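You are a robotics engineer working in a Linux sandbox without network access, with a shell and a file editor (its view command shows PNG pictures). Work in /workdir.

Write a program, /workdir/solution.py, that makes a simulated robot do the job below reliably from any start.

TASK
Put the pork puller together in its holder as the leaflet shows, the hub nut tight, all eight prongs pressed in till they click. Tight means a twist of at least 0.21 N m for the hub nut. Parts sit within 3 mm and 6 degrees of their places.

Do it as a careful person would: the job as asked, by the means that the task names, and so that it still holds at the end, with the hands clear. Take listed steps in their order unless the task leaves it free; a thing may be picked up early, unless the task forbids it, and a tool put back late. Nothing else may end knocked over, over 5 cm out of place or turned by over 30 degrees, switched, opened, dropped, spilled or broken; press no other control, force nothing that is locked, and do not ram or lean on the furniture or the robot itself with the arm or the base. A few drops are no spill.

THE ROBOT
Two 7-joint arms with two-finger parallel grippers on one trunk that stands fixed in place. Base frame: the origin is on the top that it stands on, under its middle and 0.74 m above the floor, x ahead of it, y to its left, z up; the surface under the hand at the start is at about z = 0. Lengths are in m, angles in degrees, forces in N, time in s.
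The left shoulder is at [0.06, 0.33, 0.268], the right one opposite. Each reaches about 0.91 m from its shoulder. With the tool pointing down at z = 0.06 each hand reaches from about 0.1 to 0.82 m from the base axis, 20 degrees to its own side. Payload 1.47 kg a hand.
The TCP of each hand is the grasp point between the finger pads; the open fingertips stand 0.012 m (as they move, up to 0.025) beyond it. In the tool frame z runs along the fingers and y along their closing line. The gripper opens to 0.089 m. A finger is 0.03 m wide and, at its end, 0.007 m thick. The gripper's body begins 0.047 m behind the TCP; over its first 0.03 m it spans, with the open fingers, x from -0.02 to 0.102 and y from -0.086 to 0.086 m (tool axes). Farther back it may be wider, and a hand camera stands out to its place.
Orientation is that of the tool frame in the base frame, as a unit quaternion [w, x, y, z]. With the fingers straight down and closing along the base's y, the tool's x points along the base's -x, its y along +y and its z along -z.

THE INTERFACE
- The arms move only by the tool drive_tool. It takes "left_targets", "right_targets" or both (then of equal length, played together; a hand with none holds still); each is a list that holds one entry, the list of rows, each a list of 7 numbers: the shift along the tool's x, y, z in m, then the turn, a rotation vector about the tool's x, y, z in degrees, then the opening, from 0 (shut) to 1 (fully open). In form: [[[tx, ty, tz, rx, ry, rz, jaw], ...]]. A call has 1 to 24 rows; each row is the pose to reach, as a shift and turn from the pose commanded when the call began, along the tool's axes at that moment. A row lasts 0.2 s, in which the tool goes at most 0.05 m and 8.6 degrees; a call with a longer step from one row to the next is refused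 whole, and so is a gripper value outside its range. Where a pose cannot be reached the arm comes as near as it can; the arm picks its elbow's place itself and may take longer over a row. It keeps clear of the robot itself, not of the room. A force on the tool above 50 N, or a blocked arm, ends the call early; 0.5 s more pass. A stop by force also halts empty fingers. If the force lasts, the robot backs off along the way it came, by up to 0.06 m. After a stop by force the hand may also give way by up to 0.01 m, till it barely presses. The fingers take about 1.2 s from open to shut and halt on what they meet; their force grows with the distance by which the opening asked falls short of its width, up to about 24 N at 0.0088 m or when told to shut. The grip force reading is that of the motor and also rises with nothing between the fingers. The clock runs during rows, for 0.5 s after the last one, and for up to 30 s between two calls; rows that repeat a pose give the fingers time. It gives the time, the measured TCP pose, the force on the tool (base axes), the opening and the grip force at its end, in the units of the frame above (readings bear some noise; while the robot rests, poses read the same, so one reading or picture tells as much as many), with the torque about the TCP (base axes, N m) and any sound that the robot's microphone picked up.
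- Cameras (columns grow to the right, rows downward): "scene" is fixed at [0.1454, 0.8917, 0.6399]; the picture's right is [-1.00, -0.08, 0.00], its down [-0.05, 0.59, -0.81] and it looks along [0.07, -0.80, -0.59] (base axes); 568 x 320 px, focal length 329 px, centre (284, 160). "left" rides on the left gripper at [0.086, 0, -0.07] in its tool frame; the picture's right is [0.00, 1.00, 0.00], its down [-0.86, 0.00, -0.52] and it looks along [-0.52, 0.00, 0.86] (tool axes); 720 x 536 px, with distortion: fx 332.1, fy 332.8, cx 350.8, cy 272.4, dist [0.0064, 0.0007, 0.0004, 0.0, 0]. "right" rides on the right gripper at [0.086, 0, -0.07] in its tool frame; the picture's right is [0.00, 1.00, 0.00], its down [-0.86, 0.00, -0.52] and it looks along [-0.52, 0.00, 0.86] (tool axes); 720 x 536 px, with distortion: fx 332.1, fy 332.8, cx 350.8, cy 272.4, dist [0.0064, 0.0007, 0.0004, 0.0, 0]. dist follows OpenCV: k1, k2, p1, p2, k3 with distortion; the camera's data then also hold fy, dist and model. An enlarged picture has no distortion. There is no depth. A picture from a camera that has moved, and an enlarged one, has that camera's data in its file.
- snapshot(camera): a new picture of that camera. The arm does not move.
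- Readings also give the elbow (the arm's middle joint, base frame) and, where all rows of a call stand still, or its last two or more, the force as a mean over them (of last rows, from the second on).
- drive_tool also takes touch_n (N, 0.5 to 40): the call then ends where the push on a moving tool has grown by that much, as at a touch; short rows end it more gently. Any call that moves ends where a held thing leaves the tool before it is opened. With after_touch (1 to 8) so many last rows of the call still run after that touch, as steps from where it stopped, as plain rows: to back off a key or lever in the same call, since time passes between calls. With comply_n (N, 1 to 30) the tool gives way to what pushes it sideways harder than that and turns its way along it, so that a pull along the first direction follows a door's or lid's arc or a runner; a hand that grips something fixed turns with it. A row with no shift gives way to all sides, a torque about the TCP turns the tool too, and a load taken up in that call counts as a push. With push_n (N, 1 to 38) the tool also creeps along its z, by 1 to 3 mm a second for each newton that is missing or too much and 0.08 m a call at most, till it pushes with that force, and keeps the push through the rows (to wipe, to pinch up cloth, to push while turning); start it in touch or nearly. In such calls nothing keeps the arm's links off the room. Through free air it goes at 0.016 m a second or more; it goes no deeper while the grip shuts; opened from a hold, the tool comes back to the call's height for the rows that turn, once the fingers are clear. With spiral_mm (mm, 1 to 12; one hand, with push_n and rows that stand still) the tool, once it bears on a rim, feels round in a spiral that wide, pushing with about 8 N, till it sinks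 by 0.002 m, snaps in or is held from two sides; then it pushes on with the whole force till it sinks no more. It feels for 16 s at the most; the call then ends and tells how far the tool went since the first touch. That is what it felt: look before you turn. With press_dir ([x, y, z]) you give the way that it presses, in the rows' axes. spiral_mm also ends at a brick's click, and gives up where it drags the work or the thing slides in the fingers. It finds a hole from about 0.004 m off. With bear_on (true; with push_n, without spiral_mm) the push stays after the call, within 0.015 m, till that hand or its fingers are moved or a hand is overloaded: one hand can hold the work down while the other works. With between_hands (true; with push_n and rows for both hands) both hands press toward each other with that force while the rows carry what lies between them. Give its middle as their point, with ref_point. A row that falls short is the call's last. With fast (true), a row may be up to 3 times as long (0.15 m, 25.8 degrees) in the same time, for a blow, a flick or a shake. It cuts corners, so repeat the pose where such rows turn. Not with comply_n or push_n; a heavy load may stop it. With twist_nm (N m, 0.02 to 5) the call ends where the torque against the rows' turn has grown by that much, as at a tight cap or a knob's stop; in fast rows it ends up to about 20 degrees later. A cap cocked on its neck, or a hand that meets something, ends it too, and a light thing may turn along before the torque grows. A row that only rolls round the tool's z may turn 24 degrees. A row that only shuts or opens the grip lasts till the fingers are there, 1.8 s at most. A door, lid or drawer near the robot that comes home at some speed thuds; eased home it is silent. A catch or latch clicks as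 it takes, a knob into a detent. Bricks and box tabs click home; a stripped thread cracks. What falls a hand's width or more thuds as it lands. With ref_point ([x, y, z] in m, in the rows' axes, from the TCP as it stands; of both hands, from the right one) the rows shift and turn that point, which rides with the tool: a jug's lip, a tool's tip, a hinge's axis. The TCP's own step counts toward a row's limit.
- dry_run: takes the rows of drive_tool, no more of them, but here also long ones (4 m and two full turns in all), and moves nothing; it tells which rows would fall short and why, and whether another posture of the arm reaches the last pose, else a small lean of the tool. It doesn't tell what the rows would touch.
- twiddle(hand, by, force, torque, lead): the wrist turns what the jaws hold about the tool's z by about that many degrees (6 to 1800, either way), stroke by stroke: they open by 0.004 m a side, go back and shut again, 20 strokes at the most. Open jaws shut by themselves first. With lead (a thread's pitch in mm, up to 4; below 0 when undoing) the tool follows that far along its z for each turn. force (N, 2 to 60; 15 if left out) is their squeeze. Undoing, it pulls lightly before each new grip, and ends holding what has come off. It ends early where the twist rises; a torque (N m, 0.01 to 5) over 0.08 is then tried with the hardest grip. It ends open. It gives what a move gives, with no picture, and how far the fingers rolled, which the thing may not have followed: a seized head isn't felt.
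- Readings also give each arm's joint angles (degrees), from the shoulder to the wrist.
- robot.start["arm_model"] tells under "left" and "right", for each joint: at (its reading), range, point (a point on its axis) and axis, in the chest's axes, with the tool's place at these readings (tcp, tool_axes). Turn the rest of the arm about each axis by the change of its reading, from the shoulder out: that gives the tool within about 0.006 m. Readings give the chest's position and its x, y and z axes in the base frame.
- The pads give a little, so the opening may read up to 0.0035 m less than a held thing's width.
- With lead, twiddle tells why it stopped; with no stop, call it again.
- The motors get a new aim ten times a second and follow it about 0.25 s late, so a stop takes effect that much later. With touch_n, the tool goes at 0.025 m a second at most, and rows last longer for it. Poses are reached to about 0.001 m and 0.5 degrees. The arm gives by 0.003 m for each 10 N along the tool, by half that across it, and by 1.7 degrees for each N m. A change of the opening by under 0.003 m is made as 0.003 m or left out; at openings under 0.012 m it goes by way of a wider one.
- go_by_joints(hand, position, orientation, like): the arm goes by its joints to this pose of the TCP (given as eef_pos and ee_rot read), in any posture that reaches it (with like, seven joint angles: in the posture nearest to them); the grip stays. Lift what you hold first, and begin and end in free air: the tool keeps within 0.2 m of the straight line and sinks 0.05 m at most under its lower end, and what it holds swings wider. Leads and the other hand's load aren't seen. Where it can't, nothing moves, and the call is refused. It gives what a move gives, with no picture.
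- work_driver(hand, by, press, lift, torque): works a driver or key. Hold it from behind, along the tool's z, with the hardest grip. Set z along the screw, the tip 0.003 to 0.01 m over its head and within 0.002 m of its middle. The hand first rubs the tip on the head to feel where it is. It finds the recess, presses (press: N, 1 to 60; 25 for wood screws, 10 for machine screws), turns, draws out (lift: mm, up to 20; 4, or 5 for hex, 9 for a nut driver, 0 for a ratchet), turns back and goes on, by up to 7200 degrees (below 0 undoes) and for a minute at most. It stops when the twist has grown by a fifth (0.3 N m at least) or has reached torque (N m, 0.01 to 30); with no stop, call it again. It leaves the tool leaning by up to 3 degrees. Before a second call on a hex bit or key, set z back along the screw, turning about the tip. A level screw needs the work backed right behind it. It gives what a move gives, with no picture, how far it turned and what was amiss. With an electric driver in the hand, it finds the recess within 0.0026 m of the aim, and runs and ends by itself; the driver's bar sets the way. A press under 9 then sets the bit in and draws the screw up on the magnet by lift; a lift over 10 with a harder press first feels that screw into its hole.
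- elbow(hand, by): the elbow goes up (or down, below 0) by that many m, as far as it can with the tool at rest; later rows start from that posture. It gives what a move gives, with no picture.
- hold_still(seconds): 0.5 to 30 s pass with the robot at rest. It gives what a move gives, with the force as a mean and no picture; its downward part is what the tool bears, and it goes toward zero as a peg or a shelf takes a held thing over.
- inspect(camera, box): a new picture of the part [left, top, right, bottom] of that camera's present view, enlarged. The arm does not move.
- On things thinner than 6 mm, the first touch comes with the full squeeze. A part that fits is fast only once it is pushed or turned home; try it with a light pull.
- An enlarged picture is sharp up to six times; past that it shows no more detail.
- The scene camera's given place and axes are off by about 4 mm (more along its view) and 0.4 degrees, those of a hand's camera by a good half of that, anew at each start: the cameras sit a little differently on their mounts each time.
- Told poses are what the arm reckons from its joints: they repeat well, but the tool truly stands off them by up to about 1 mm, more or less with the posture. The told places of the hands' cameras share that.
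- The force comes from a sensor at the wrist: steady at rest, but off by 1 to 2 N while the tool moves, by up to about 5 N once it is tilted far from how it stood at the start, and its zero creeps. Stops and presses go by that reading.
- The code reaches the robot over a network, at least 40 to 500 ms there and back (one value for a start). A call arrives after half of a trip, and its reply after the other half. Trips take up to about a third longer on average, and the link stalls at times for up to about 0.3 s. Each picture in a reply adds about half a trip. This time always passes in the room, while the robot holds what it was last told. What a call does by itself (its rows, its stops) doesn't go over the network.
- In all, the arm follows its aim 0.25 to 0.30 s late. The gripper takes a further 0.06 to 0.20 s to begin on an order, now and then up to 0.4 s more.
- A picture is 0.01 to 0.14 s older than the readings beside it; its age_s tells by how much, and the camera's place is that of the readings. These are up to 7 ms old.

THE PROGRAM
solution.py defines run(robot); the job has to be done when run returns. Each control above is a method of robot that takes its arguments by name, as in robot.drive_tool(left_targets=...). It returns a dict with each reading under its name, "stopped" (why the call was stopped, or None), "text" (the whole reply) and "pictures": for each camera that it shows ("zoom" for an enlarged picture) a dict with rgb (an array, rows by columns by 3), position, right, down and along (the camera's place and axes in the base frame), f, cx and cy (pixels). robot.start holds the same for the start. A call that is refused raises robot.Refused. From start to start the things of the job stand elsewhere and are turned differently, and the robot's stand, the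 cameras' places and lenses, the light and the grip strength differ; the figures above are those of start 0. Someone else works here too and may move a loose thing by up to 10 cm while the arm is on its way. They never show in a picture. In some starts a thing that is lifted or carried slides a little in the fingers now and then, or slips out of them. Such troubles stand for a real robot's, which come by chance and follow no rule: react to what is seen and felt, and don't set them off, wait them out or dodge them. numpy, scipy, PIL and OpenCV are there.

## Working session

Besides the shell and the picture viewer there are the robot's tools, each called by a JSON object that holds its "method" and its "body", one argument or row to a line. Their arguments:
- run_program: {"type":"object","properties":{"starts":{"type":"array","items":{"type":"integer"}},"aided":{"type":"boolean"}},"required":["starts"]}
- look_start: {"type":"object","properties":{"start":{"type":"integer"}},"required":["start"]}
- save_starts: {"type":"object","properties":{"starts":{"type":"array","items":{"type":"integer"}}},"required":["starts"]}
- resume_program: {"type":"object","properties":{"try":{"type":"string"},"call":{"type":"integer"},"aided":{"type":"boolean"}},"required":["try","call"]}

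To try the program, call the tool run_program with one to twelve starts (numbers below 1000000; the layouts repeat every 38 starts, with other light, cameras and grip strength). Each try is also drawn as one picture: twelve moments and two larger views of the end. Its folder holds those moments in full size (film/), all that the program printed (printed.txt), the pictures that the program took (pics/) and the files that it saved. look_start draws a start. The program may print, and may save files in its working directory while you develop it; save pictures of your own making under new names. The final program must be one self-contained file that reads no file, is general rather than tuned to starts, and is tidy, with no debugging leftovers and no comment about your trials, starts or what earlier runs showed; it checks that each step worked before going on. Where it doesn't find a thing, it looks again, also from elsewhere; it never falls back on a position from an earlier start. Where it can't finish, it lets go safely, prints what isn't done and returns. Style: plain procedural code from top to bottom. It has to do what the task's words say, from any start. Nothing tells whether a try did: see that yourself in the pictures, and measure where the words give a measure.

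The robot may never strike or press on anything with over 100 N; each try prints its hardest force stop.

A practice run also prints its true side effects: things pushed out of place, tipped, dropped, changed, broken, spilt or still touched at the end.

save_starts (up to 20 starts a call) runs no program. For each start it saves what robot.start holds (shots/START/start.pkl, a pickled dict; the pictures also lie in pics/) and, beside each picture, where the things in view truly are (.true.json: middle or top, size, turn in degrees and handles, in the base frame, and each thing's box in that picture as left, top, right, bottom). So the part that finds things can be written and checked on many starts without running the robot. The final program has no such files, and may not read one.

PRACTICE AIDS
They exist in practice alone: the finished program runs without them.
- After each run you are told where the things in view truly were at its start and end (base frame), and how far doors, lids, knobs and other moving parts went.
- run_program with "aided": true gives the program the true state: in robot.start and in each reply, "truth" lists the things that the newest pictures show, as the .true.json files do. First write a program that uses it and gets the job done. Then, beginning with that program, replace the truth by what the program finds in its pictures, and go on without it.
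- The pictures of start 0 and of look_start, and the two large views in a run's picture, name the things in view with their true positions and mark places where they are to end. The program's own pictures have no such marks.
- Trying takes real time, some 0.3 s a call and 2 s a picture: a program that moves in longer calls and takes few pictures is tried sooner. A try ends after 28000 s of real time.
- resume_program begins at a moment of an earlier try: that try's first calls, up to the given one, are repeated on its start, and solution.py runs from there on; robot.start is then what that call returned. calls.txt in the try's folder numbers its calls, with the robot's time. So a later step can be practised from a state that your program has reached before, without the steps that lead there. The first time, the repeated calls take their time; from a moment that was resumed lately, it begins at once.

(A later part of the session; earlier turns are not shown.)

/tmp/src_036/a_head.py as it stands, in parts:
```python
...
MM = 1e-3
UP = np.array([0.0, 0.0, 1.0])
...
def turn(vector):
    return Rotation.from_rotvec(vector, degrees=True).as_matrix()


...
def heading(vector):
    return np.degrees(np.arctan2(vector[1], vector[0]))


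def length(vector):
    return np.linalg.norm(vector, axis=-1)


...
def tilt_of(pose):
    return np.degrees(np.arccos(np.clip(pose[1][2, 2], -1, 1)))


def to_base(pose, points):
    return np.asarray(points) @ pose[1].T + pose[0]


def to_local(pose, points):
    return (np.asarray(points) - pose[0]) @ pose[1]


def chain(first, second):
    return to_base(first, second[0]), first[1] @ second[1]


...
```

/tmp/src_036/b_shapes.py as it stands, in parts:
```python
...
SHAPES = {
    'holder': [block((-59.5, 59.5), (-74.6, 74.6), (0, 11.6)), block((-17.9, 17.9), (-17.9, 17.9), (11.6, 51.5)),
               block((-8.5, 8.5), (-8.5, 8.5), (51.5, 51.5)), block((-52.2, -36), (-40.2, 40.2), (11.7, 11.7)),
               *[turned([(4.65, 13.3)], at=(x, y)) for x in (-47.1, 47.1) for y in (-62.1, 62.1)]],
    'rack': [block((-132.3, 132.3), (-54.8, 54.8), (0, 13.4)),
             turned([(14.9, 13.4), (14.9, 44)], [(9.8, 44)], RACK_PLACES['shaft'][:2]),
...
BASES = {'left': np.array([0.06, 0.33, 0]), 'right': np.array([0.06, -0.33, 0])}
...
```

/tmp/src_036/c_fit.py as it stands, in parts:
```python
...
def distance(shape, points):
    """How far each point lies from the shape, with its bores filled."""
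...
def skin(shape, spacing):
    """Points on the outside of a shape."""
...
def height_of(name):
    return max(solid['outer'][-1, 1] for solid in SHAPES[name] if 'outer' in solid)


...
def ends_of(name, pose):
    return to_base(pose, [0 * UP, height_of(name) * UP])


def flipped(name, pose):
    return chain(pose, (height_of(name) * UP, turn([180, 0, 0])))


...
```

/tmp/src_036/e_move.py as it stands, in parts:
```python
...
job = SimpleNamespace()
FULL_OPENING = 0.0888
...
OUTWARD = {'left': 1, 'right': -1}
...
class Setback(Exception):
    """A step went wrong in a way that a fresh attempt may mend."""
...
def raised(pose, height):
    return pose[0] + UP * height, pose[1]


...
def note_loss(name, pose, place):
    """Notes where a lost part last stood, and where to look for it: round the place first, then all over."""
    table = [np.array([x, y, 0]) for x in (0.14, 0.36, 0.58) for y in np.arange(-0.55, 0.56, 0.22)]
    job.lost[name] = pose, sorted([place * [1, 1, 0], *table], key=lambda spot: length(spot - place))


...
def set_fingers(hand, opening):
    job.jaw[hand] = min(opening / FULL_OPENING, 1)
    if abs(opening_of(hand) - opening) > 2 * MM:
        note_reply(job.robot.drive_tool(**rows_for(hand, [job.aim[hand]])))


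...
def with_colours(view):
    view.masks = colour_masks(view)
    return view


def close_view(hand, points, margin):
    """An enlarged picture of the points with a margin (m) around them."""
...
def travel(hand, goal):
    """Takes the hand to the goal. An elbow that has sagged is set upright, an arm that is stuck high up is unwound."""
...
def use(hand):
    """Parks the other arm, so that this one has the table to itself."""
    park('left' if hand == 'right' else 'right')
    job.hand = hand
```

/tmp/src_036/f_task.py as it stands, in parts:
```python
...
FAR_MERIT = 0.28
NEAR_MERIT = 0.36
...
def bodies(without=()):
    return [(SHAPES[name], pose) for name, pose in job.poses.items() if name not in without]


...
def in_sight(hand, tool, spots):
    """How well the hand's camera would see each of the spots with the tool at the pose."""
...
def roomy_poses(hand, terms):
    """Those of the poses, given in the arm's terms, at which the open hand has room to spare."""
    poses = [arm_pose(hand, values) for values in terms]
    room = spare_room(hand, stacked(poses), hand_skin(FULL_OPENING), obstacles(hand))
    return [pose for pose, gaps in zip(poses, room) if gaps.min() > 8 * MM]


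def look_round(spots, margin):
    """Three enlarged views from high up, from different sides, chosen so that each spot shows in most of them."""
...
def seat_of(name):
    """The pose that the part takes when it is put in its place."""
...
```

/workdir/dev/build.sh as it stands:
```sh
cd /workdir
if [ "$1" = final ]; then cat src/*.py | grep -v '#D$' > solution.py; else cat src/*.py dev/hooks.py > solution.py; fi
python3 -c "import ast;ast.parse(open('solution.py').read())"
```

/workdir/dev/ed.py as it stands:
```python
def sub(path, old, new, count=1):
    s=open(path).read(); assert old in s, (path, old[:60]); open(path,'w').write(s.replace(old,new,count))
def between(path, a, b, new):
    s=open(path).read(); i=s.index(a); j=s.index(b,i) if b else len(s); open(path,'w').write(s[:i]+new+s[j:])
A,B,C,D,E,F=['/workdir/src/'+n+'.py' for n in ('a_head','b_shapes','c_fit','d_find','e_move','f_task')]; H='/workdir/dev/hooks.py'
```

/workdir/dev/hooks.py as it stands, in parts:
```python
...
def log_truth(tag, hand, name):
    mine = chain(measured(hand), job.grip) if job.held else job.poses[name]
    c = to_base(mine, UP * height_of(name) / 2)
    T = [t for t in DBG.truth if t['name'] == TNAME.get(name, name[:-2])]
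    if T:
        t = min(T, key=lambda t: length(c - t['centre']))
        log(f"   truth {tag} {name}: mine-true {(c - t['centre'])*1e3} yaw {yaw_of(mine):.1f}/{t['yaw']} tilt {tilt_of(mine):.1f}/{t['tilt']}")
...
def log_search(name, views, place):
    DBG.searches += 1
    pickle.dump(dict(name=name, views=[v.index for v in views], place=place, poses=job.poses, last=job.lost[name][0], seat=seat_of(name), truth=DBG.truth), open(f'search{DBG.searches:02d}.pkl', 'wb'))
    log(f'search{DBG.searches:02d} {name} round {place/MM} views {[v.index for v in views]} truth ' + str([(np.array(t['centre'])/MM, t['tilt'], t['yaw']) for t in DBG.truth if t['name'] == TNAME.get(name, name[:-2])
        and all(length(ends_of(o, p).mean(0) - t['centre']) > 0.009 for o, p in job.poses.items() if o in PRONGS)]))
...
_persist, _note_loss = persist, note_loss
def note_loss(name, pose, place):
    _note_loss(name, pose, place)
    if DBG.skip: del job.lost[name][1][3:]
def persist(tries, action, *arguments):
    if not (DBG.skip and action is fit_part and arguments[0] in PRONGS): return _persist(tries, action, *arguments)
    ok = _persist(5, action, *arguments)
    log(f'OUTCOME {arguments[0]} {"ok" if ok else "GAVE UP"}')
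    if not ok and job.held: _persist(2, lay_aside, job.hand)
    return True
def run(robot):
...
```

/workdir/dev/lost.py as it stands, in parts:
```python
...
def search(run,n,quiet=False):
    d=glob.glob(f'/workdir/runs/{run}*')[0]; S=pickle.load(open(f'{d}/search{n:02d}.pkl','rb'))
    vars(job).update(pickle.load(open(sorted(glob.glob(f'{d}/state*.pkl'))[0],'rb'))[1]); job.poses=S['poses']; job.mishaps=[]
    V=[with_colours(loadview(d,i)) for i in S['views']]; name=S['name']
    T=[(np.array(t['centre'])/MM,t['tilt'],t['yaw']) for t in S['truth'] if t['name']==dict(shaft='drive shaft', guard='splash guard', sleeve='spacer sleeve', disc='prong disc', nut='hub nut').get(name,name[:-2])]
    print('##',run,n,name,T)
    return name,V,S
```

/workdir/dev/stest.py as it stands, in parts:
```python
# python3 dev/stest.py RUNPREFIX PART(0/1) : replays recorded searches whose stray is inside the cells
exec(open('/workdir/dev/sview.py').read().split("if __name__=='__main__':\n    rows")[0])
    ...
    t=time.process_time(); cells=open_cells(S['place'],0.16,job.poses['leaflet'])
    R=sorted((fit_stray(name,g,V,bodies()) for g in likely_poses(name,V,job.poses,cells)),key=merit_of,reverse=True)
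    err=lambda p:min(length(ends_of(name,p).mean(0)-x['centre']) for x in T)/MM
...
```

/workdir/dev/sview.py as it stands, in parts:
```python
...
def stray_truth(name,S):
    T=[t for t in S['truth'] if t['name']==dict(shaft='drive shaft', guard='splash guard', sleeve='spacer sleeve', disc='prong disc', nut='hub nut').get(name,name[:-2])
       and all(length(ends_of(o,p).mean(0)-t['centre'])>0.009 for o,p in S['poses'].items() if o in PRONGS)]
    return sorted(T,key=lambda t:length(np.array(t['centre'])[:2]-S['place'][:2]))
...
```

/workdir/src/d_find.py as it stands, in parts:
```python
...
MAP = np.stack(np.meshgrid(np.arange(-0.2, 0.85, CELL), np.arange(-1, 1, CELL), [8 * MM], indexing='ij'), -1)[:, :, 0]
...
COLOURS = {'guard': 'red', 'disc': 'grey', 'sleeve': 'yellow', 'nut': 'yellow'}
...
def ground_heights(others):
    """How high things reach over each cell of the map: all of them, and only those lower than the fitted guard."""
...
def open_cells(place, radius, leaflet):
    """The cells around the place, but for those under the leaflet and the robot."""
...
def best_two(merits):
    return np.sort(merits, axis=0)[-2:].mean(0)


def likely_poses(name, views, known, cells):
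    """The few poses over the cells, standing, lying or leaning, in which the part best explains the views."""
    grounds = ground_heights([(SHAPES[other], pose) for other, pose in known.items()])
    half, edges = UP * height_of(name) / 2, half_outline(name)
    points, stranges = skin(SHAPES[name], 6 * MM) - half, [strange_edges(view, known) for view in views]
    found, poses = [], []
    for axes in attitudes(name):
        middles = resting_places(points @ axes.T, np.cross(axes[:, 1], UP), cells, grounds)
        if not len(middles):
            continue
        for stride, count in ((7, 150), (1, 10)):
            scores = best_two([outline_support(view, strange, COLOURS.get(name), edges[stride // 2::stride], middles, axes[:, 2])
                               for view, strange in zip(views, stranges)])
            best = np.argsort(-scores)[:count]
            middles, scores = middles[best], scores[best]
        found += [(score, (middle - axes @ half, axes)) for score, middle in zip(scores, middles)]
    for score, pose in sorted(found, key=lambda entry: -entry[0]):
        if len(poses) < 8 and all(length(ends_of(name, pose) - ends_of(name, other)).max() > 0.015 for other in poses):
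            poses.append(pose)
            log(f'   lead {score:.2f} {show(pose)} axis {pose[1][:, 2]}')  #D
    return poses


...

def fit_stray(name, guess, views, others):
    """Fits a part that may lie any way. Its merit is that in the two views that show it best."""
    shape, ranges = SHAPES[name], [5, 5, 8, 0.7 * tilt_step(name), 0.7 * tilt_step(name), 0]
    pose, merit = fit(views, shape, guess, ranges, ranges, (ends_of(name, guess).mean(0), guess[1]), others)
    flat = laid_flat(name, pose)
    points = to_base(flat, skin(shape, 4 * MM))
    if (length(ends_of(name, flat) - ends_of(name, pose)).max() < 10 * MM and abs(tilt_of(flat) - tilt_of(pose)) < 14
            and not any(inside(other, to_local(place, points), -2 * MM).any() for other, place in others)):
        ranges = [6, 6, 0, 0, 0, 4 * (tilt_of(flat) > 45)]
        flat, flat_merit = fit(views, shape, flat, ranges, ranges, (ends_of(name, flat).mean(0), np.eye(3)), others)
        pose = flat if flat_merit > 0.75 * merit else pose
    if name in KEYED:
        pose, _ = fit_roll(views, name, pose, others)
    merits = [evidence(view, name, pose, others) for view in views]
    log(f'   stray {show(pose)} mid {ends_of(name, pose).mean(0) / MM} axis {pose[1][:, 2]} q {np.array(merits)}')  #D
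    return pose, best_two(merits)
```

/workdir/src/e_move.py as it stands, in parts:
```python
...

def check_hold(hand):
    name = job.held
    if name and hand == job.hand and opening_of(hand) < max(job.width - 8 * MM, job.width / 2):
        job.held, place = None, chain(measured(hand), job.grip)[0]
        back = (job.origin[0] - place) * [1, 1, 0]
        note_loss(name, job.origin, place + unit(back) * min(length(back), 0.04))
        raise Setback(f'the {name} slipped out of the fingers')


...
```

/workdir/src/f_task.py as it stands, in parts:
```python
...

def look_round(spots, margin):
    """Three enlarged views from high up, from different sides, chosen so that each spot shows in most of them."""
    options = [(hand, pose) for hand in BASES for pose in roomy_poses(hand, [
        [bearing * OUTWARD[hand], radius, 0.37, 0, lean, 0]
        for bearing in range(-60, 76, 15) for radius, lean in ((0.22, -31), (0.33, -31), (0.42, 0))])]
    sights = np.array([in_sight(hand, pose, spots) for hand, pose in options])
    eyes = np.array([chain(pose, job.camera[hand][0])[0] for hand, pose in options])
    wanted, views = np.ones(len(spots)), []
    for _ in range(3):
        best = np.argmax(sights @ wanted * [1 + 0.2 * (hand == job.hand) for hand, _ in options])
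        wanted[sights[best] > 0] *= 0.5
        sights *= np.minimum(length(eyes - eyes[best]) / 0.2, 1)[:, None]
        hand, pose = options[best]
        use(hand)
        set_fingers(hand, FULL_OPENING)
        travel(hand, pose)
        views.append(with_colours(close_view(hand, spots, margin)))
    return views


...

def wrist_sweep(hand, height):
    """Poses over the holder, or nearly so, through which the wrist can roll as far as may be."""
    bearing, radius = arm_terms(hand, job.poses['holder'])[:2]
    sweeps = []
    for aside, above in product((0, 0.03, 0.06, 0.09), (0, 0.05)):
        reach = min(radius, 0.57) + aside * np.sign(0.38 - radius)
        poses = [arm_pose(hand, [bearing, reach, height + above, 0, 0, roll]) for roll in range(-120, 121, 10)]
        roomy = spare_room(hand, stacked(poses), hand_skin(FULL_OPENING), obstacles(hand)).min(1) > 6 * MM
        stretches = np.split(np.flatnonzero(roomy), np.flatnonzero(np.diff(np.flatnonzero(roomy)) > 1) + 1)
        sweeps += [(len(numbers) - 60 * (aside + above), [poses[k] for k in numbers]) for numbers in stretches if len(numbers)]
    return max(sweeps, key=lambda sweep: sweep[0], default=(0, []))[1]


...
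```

```bash
cd /workdir; cat > /tmp/e.py <<'EOF'
exec(open('dev/ed.py').read())
sub(D,'''def likely_poses(name, views, known, cells):
    """The few poses over the cells, standing, lying or leaning, in which the part best explains the views."""
    grounds = ground_heights([(SHAPES[other], pose) for other, pose in known.items()])
''','''def likely_poses(name, views, known, cells, grounds):
    """The few poses over the cells, standing, lying or leaning, in which the part best explains the views."""
''')
sub(D,'def fit_stray(name','''def at_rest(name, pose, others):
    """Tells whether the part is borne both ahead of its middle and behind it, and isn't sunk in the table."""
    points = to_base(pose, skin(SHAPES[name], 3 * MM))
    gaps = np.min([points[:, 2], *[distance(shape, to_local(place, points)) for shape, place in others]], axis=0)
    ahead = (points - ends_of(name, pose).mean(0)) @ turn(UP * heading(pose[1][:, 2]))[:, 0] > 0
    return max(abs(gaps[ahead].min()), abs(gaps[~ahead].min())) < 2.5 * MM


def fit_stray(name''')
sub(D,"    return pose, best_two(merits)\n","    return pose, best_two(merits) * (1 if at_rest(name, pose, others) else 0.8)\n")
between(E,'def note_loss(','def check_hold','''def note_loss(name, pose, place):
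    """Notes where a lost part last stood, and where to look for it: all over, the nearest places first and twice."""
    spots = [place * [1, 1, 0], job.poses['holder'][0] + 0.01 * UP]
    spots += [np.array([x, y, 0]) for x in (0.14, 0.36, 0.58) for y in np.arange(-0.55, 0.56, 0.22)]
    places = [(spot, []) for spot in sorted(spots, key=lambda spot: length((spot - place)[:2]))]
    job.lost[name] = pose, places[:9] + places[:4] + places[9:]


''')
between(F,'def look_round(','def wrist_sweep','''def look_round(spots, tried):
    """Three enlarged views from high up, chosen so that each spot shows in most of them, and from different sides.

    Their places are added to the list of those that have been tried.
    """
    options = [(hand, pose) for hand in BASES for pose in roomy_poses(hand, [
        [bearing * OUTWARD[hand], radius, 0.37, 0, lean, 0]
        for bearing in range(-60, 76, 15) for radius, lean in ((0.22, -31), (0.33, -31), (0.42, 0))])]
    sights = np.array([in_sight(hand, pose, spots) for hand, pose in options])
    eyes = np.array([chain(pose, job.camera[hand][0])[0] for hand, pose in options])
    wanted, views = np.ones(len(spots)), []
    for _ in range(3):
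        novelty = np.min([np.ones(len(eyes)), *[length(eyes - eye) / 0.2 for eye in tried]], axis=0)
        best = np.argmax(sights @ wanted * novelty * [1 + 0.2 * (hand == job.hand) for hand, _ in options])
        wanted[sights[best] > 0] *= 0.5
        tried.append(eyes[best])
        hand, pose = options[best]
        use(hand)
        set_fingers(hand, FULL_OPENING)
        travel(hand, pose)
        views.append(with_colours(close_view(hand, spots, 0.02)))
    return views


def look_closer(name, guess, grounds):
    """Measures a stray part in views of its own; tells whether it is there."""
    points = to_base(guess, skin(SHAPES[name], height_of(name) / 4))
    views = look_round(points[::len(points) // 60 + 1], [])
    log_search(name, views, guess[0])  #D
    cells = open_cells(points.mean(0), 0.03, job.poses['leaflet'])
    guesses = [guess, *likely_poses(name, views, job.poses, cells, grounds)[:4], *[flipped(name, guess)] * (name not in COLOURS)]
    pose, merit = max((fit_stray(name, guess, views, bodies()) for guess in guesses), key=merit_of)
    if merit > NEAR_MERIT:
        job.poses[name] = pose
        log_truth('found', job.hand, name)  #D
    return merit > NEAR_MERIT


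def find_stray(name):
    """Searches the table and the top of the stack for a part. It may also be where it last stood, or in its seat."""
    if name not in job.lost:
        note_loss(name, seat_of(name), job.poses['holder'][0])
    (last, places), grounds = job.lost[name], ground_heights(bodies())
    while places:
        place, tried = places.pop(0)
        on_stack = place[2] > 0
        cells = open_cells(place, 0.085 if on_stack else 0.16, job.poses['leaflet'])
        if not len(cells):
            continue
        few = tuple(cells[::len(cells) // 100 + 1].T)
        views = look_round(MAP[few] + grounds[0 if on_stack else 1][few][:, None] * UP, tried)
        log_search(name, views, place)  #D
        guesses = [last, seat_of(name), raised(seat_of(name), 0.016), *likely_poses(name, views, job.poses, cells, grounds)]
        found = sorted((fit_stray(name, guess, views, bodies()) for guess in guesses), key=merit_of, reverse=True)
        elsewhere = [result for result in found if length(result[0][0] - found[0][0][0]) > height_of(name)]
        if any(merit > FAR_MERIT and look_closer(name, pose, grounds) for pose, merit in found[:1] + elsewhere[:1]):
            return
    raise Setback(f'the {name} is nowhere to be seen')


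''')
sub(H,"del job.lost[name][1][3:]","del job.lost[name][1][6:]")
sub('dev/stest.py',"job.poses,cells))","job.poses,cells,ground_heights(bodies())))")
EOF
python3 /tmp/e.py; cat > /tmp/h.py <<'EOF'
import sys; sys.argv=['x','zzz','0']
exec(open('/workdir/dev/stest.py').read())
for run,n in [('033_start40',17),('033_start55',11),('033_start42',19),('033_start48',10),('033_start59',11),('031_start39',1),('031_start42',2)]:
    with contextlib.redirect_stdout(io.StringIO()): name,V,S=search(run,n)
    T=stray_truth(name,S); cells=open_cells(S['place'],0.16,job.poses['leaflet'])
    R=sorted((fit_stray(name,g,V,bodies()) for g in likely_poses(name,V,job.poses,cells,ground_heights(bodies()))),key=merit_of,reverse=True)
    err=lambda p:min(length(ends_of(name,p).mean(0)-x['centre']) for x in T)/MM
    print(run,n,' '.join(f'q{q:.2f}/e{err(p):.0f}/t{tilt_of(p):.0f}{"R" if at_rest(name,p,bodies()) else ""}' for p,q in R[:4]),flush=True)
print(likely_poses(name,V,job.poses,cells[:0],ground_heights(bodies())))
EOF
python3 /tmp/h.py
```

```text
033_start40 17 q0.47/e2/t90R q0.44/e4/t90R q0.43/e5/t90R q0.42/e5/t90R
033_start55 11 q0.52/e1/t90R q0.52/e1/t90R q0.51/e1/t90R q0.46/e2/t90R
033_start42 19 q0.38/e3/t90R q0.37/e2/t90R q0.36/e2/t90R q0.35/e2/t90R
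033_start48 10 q0.44/e136/t69R q0.35/e3/t90R q0.34/e154/t90R q0.32/e4/t90R
033_start59 11 q0.54/e2/t90R q0.52/e2/t90R q0.50/e2/t90R q0.50/e2/t90R
031_start39 1 q0.54/e0/t65R q0.34/e17/t89 q0.31/e9/t65 q0.30/e4/t65R
031_start42 2 q0.37/e1/t27 q0.31/e20/t25R q0.25/e3/t21R q0.23/e11/t19R
[]
```

```bash
cd /workdir; sh dev/build.sh; printf '\nDBG.drop=list(PRONGS); DBG.skip=True\n' >> solution.py; cat > /tmp/lint.py <<'EOF'
import ast,builtins,sys
src=open('/workdir/solution.py').read(); t=ast.parse(src)
defined=set(dir(builtins))
for n in ast.walk(t):
    if isinstance(n,(ast.FunctionDef,ast.ClassDef)): defined.add(n.name)
    elif isinstance(n,ast.Name) and isinstance(n.ctx,ast.Store): defined.add(n.id)
    elif isinstance(n,ast.arg): defined.add(n.arg)
    elif isinstance(n,ast.alias): defined.add(n.asname or n.name)
    elif isinstance(n,ast.ExceptHandler) and n.name: defined.add(n.name)
used={n.id for n in ast.walk(t) if isinstance(n,ast.Name) and isinstance(n.ctx,ast.Load)}
print('undefined',used-defined)
print('unused',[n.name for n in t.body if isinstance(n,ast.FunctionDef) and n.name not in used]+[x.id for n in t.body if isinstance(n,ast.Assign) for x in n.targets if isinstance(x,ast.Name) and x.id not in used])
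F={n.name:n for n in t.body if isinstance(n,ast.FunctionDef)}
for n in ast.walk(t):
    if isinstance(n,ast.Call) and isinstance(n.func,ast.Name) and n.func.id in F and not any(isinstance(a,ast.Starred) for a in n.args):
        a=F[n.func.id].args; k=len(n.args)+len([w for w in n.keywords if w.arg in [x.arg for x in a.args]])
        if k<len(a.args)-len(a.defaults) or (len(n.args)>len(a.args) and not a.vararg): print('args',n.func.id,n.lineno)
EOF
cp /tmp/lint.py dev/lint.py; python3 dev/lint.py
```

```text
undefined set()
unused []
```

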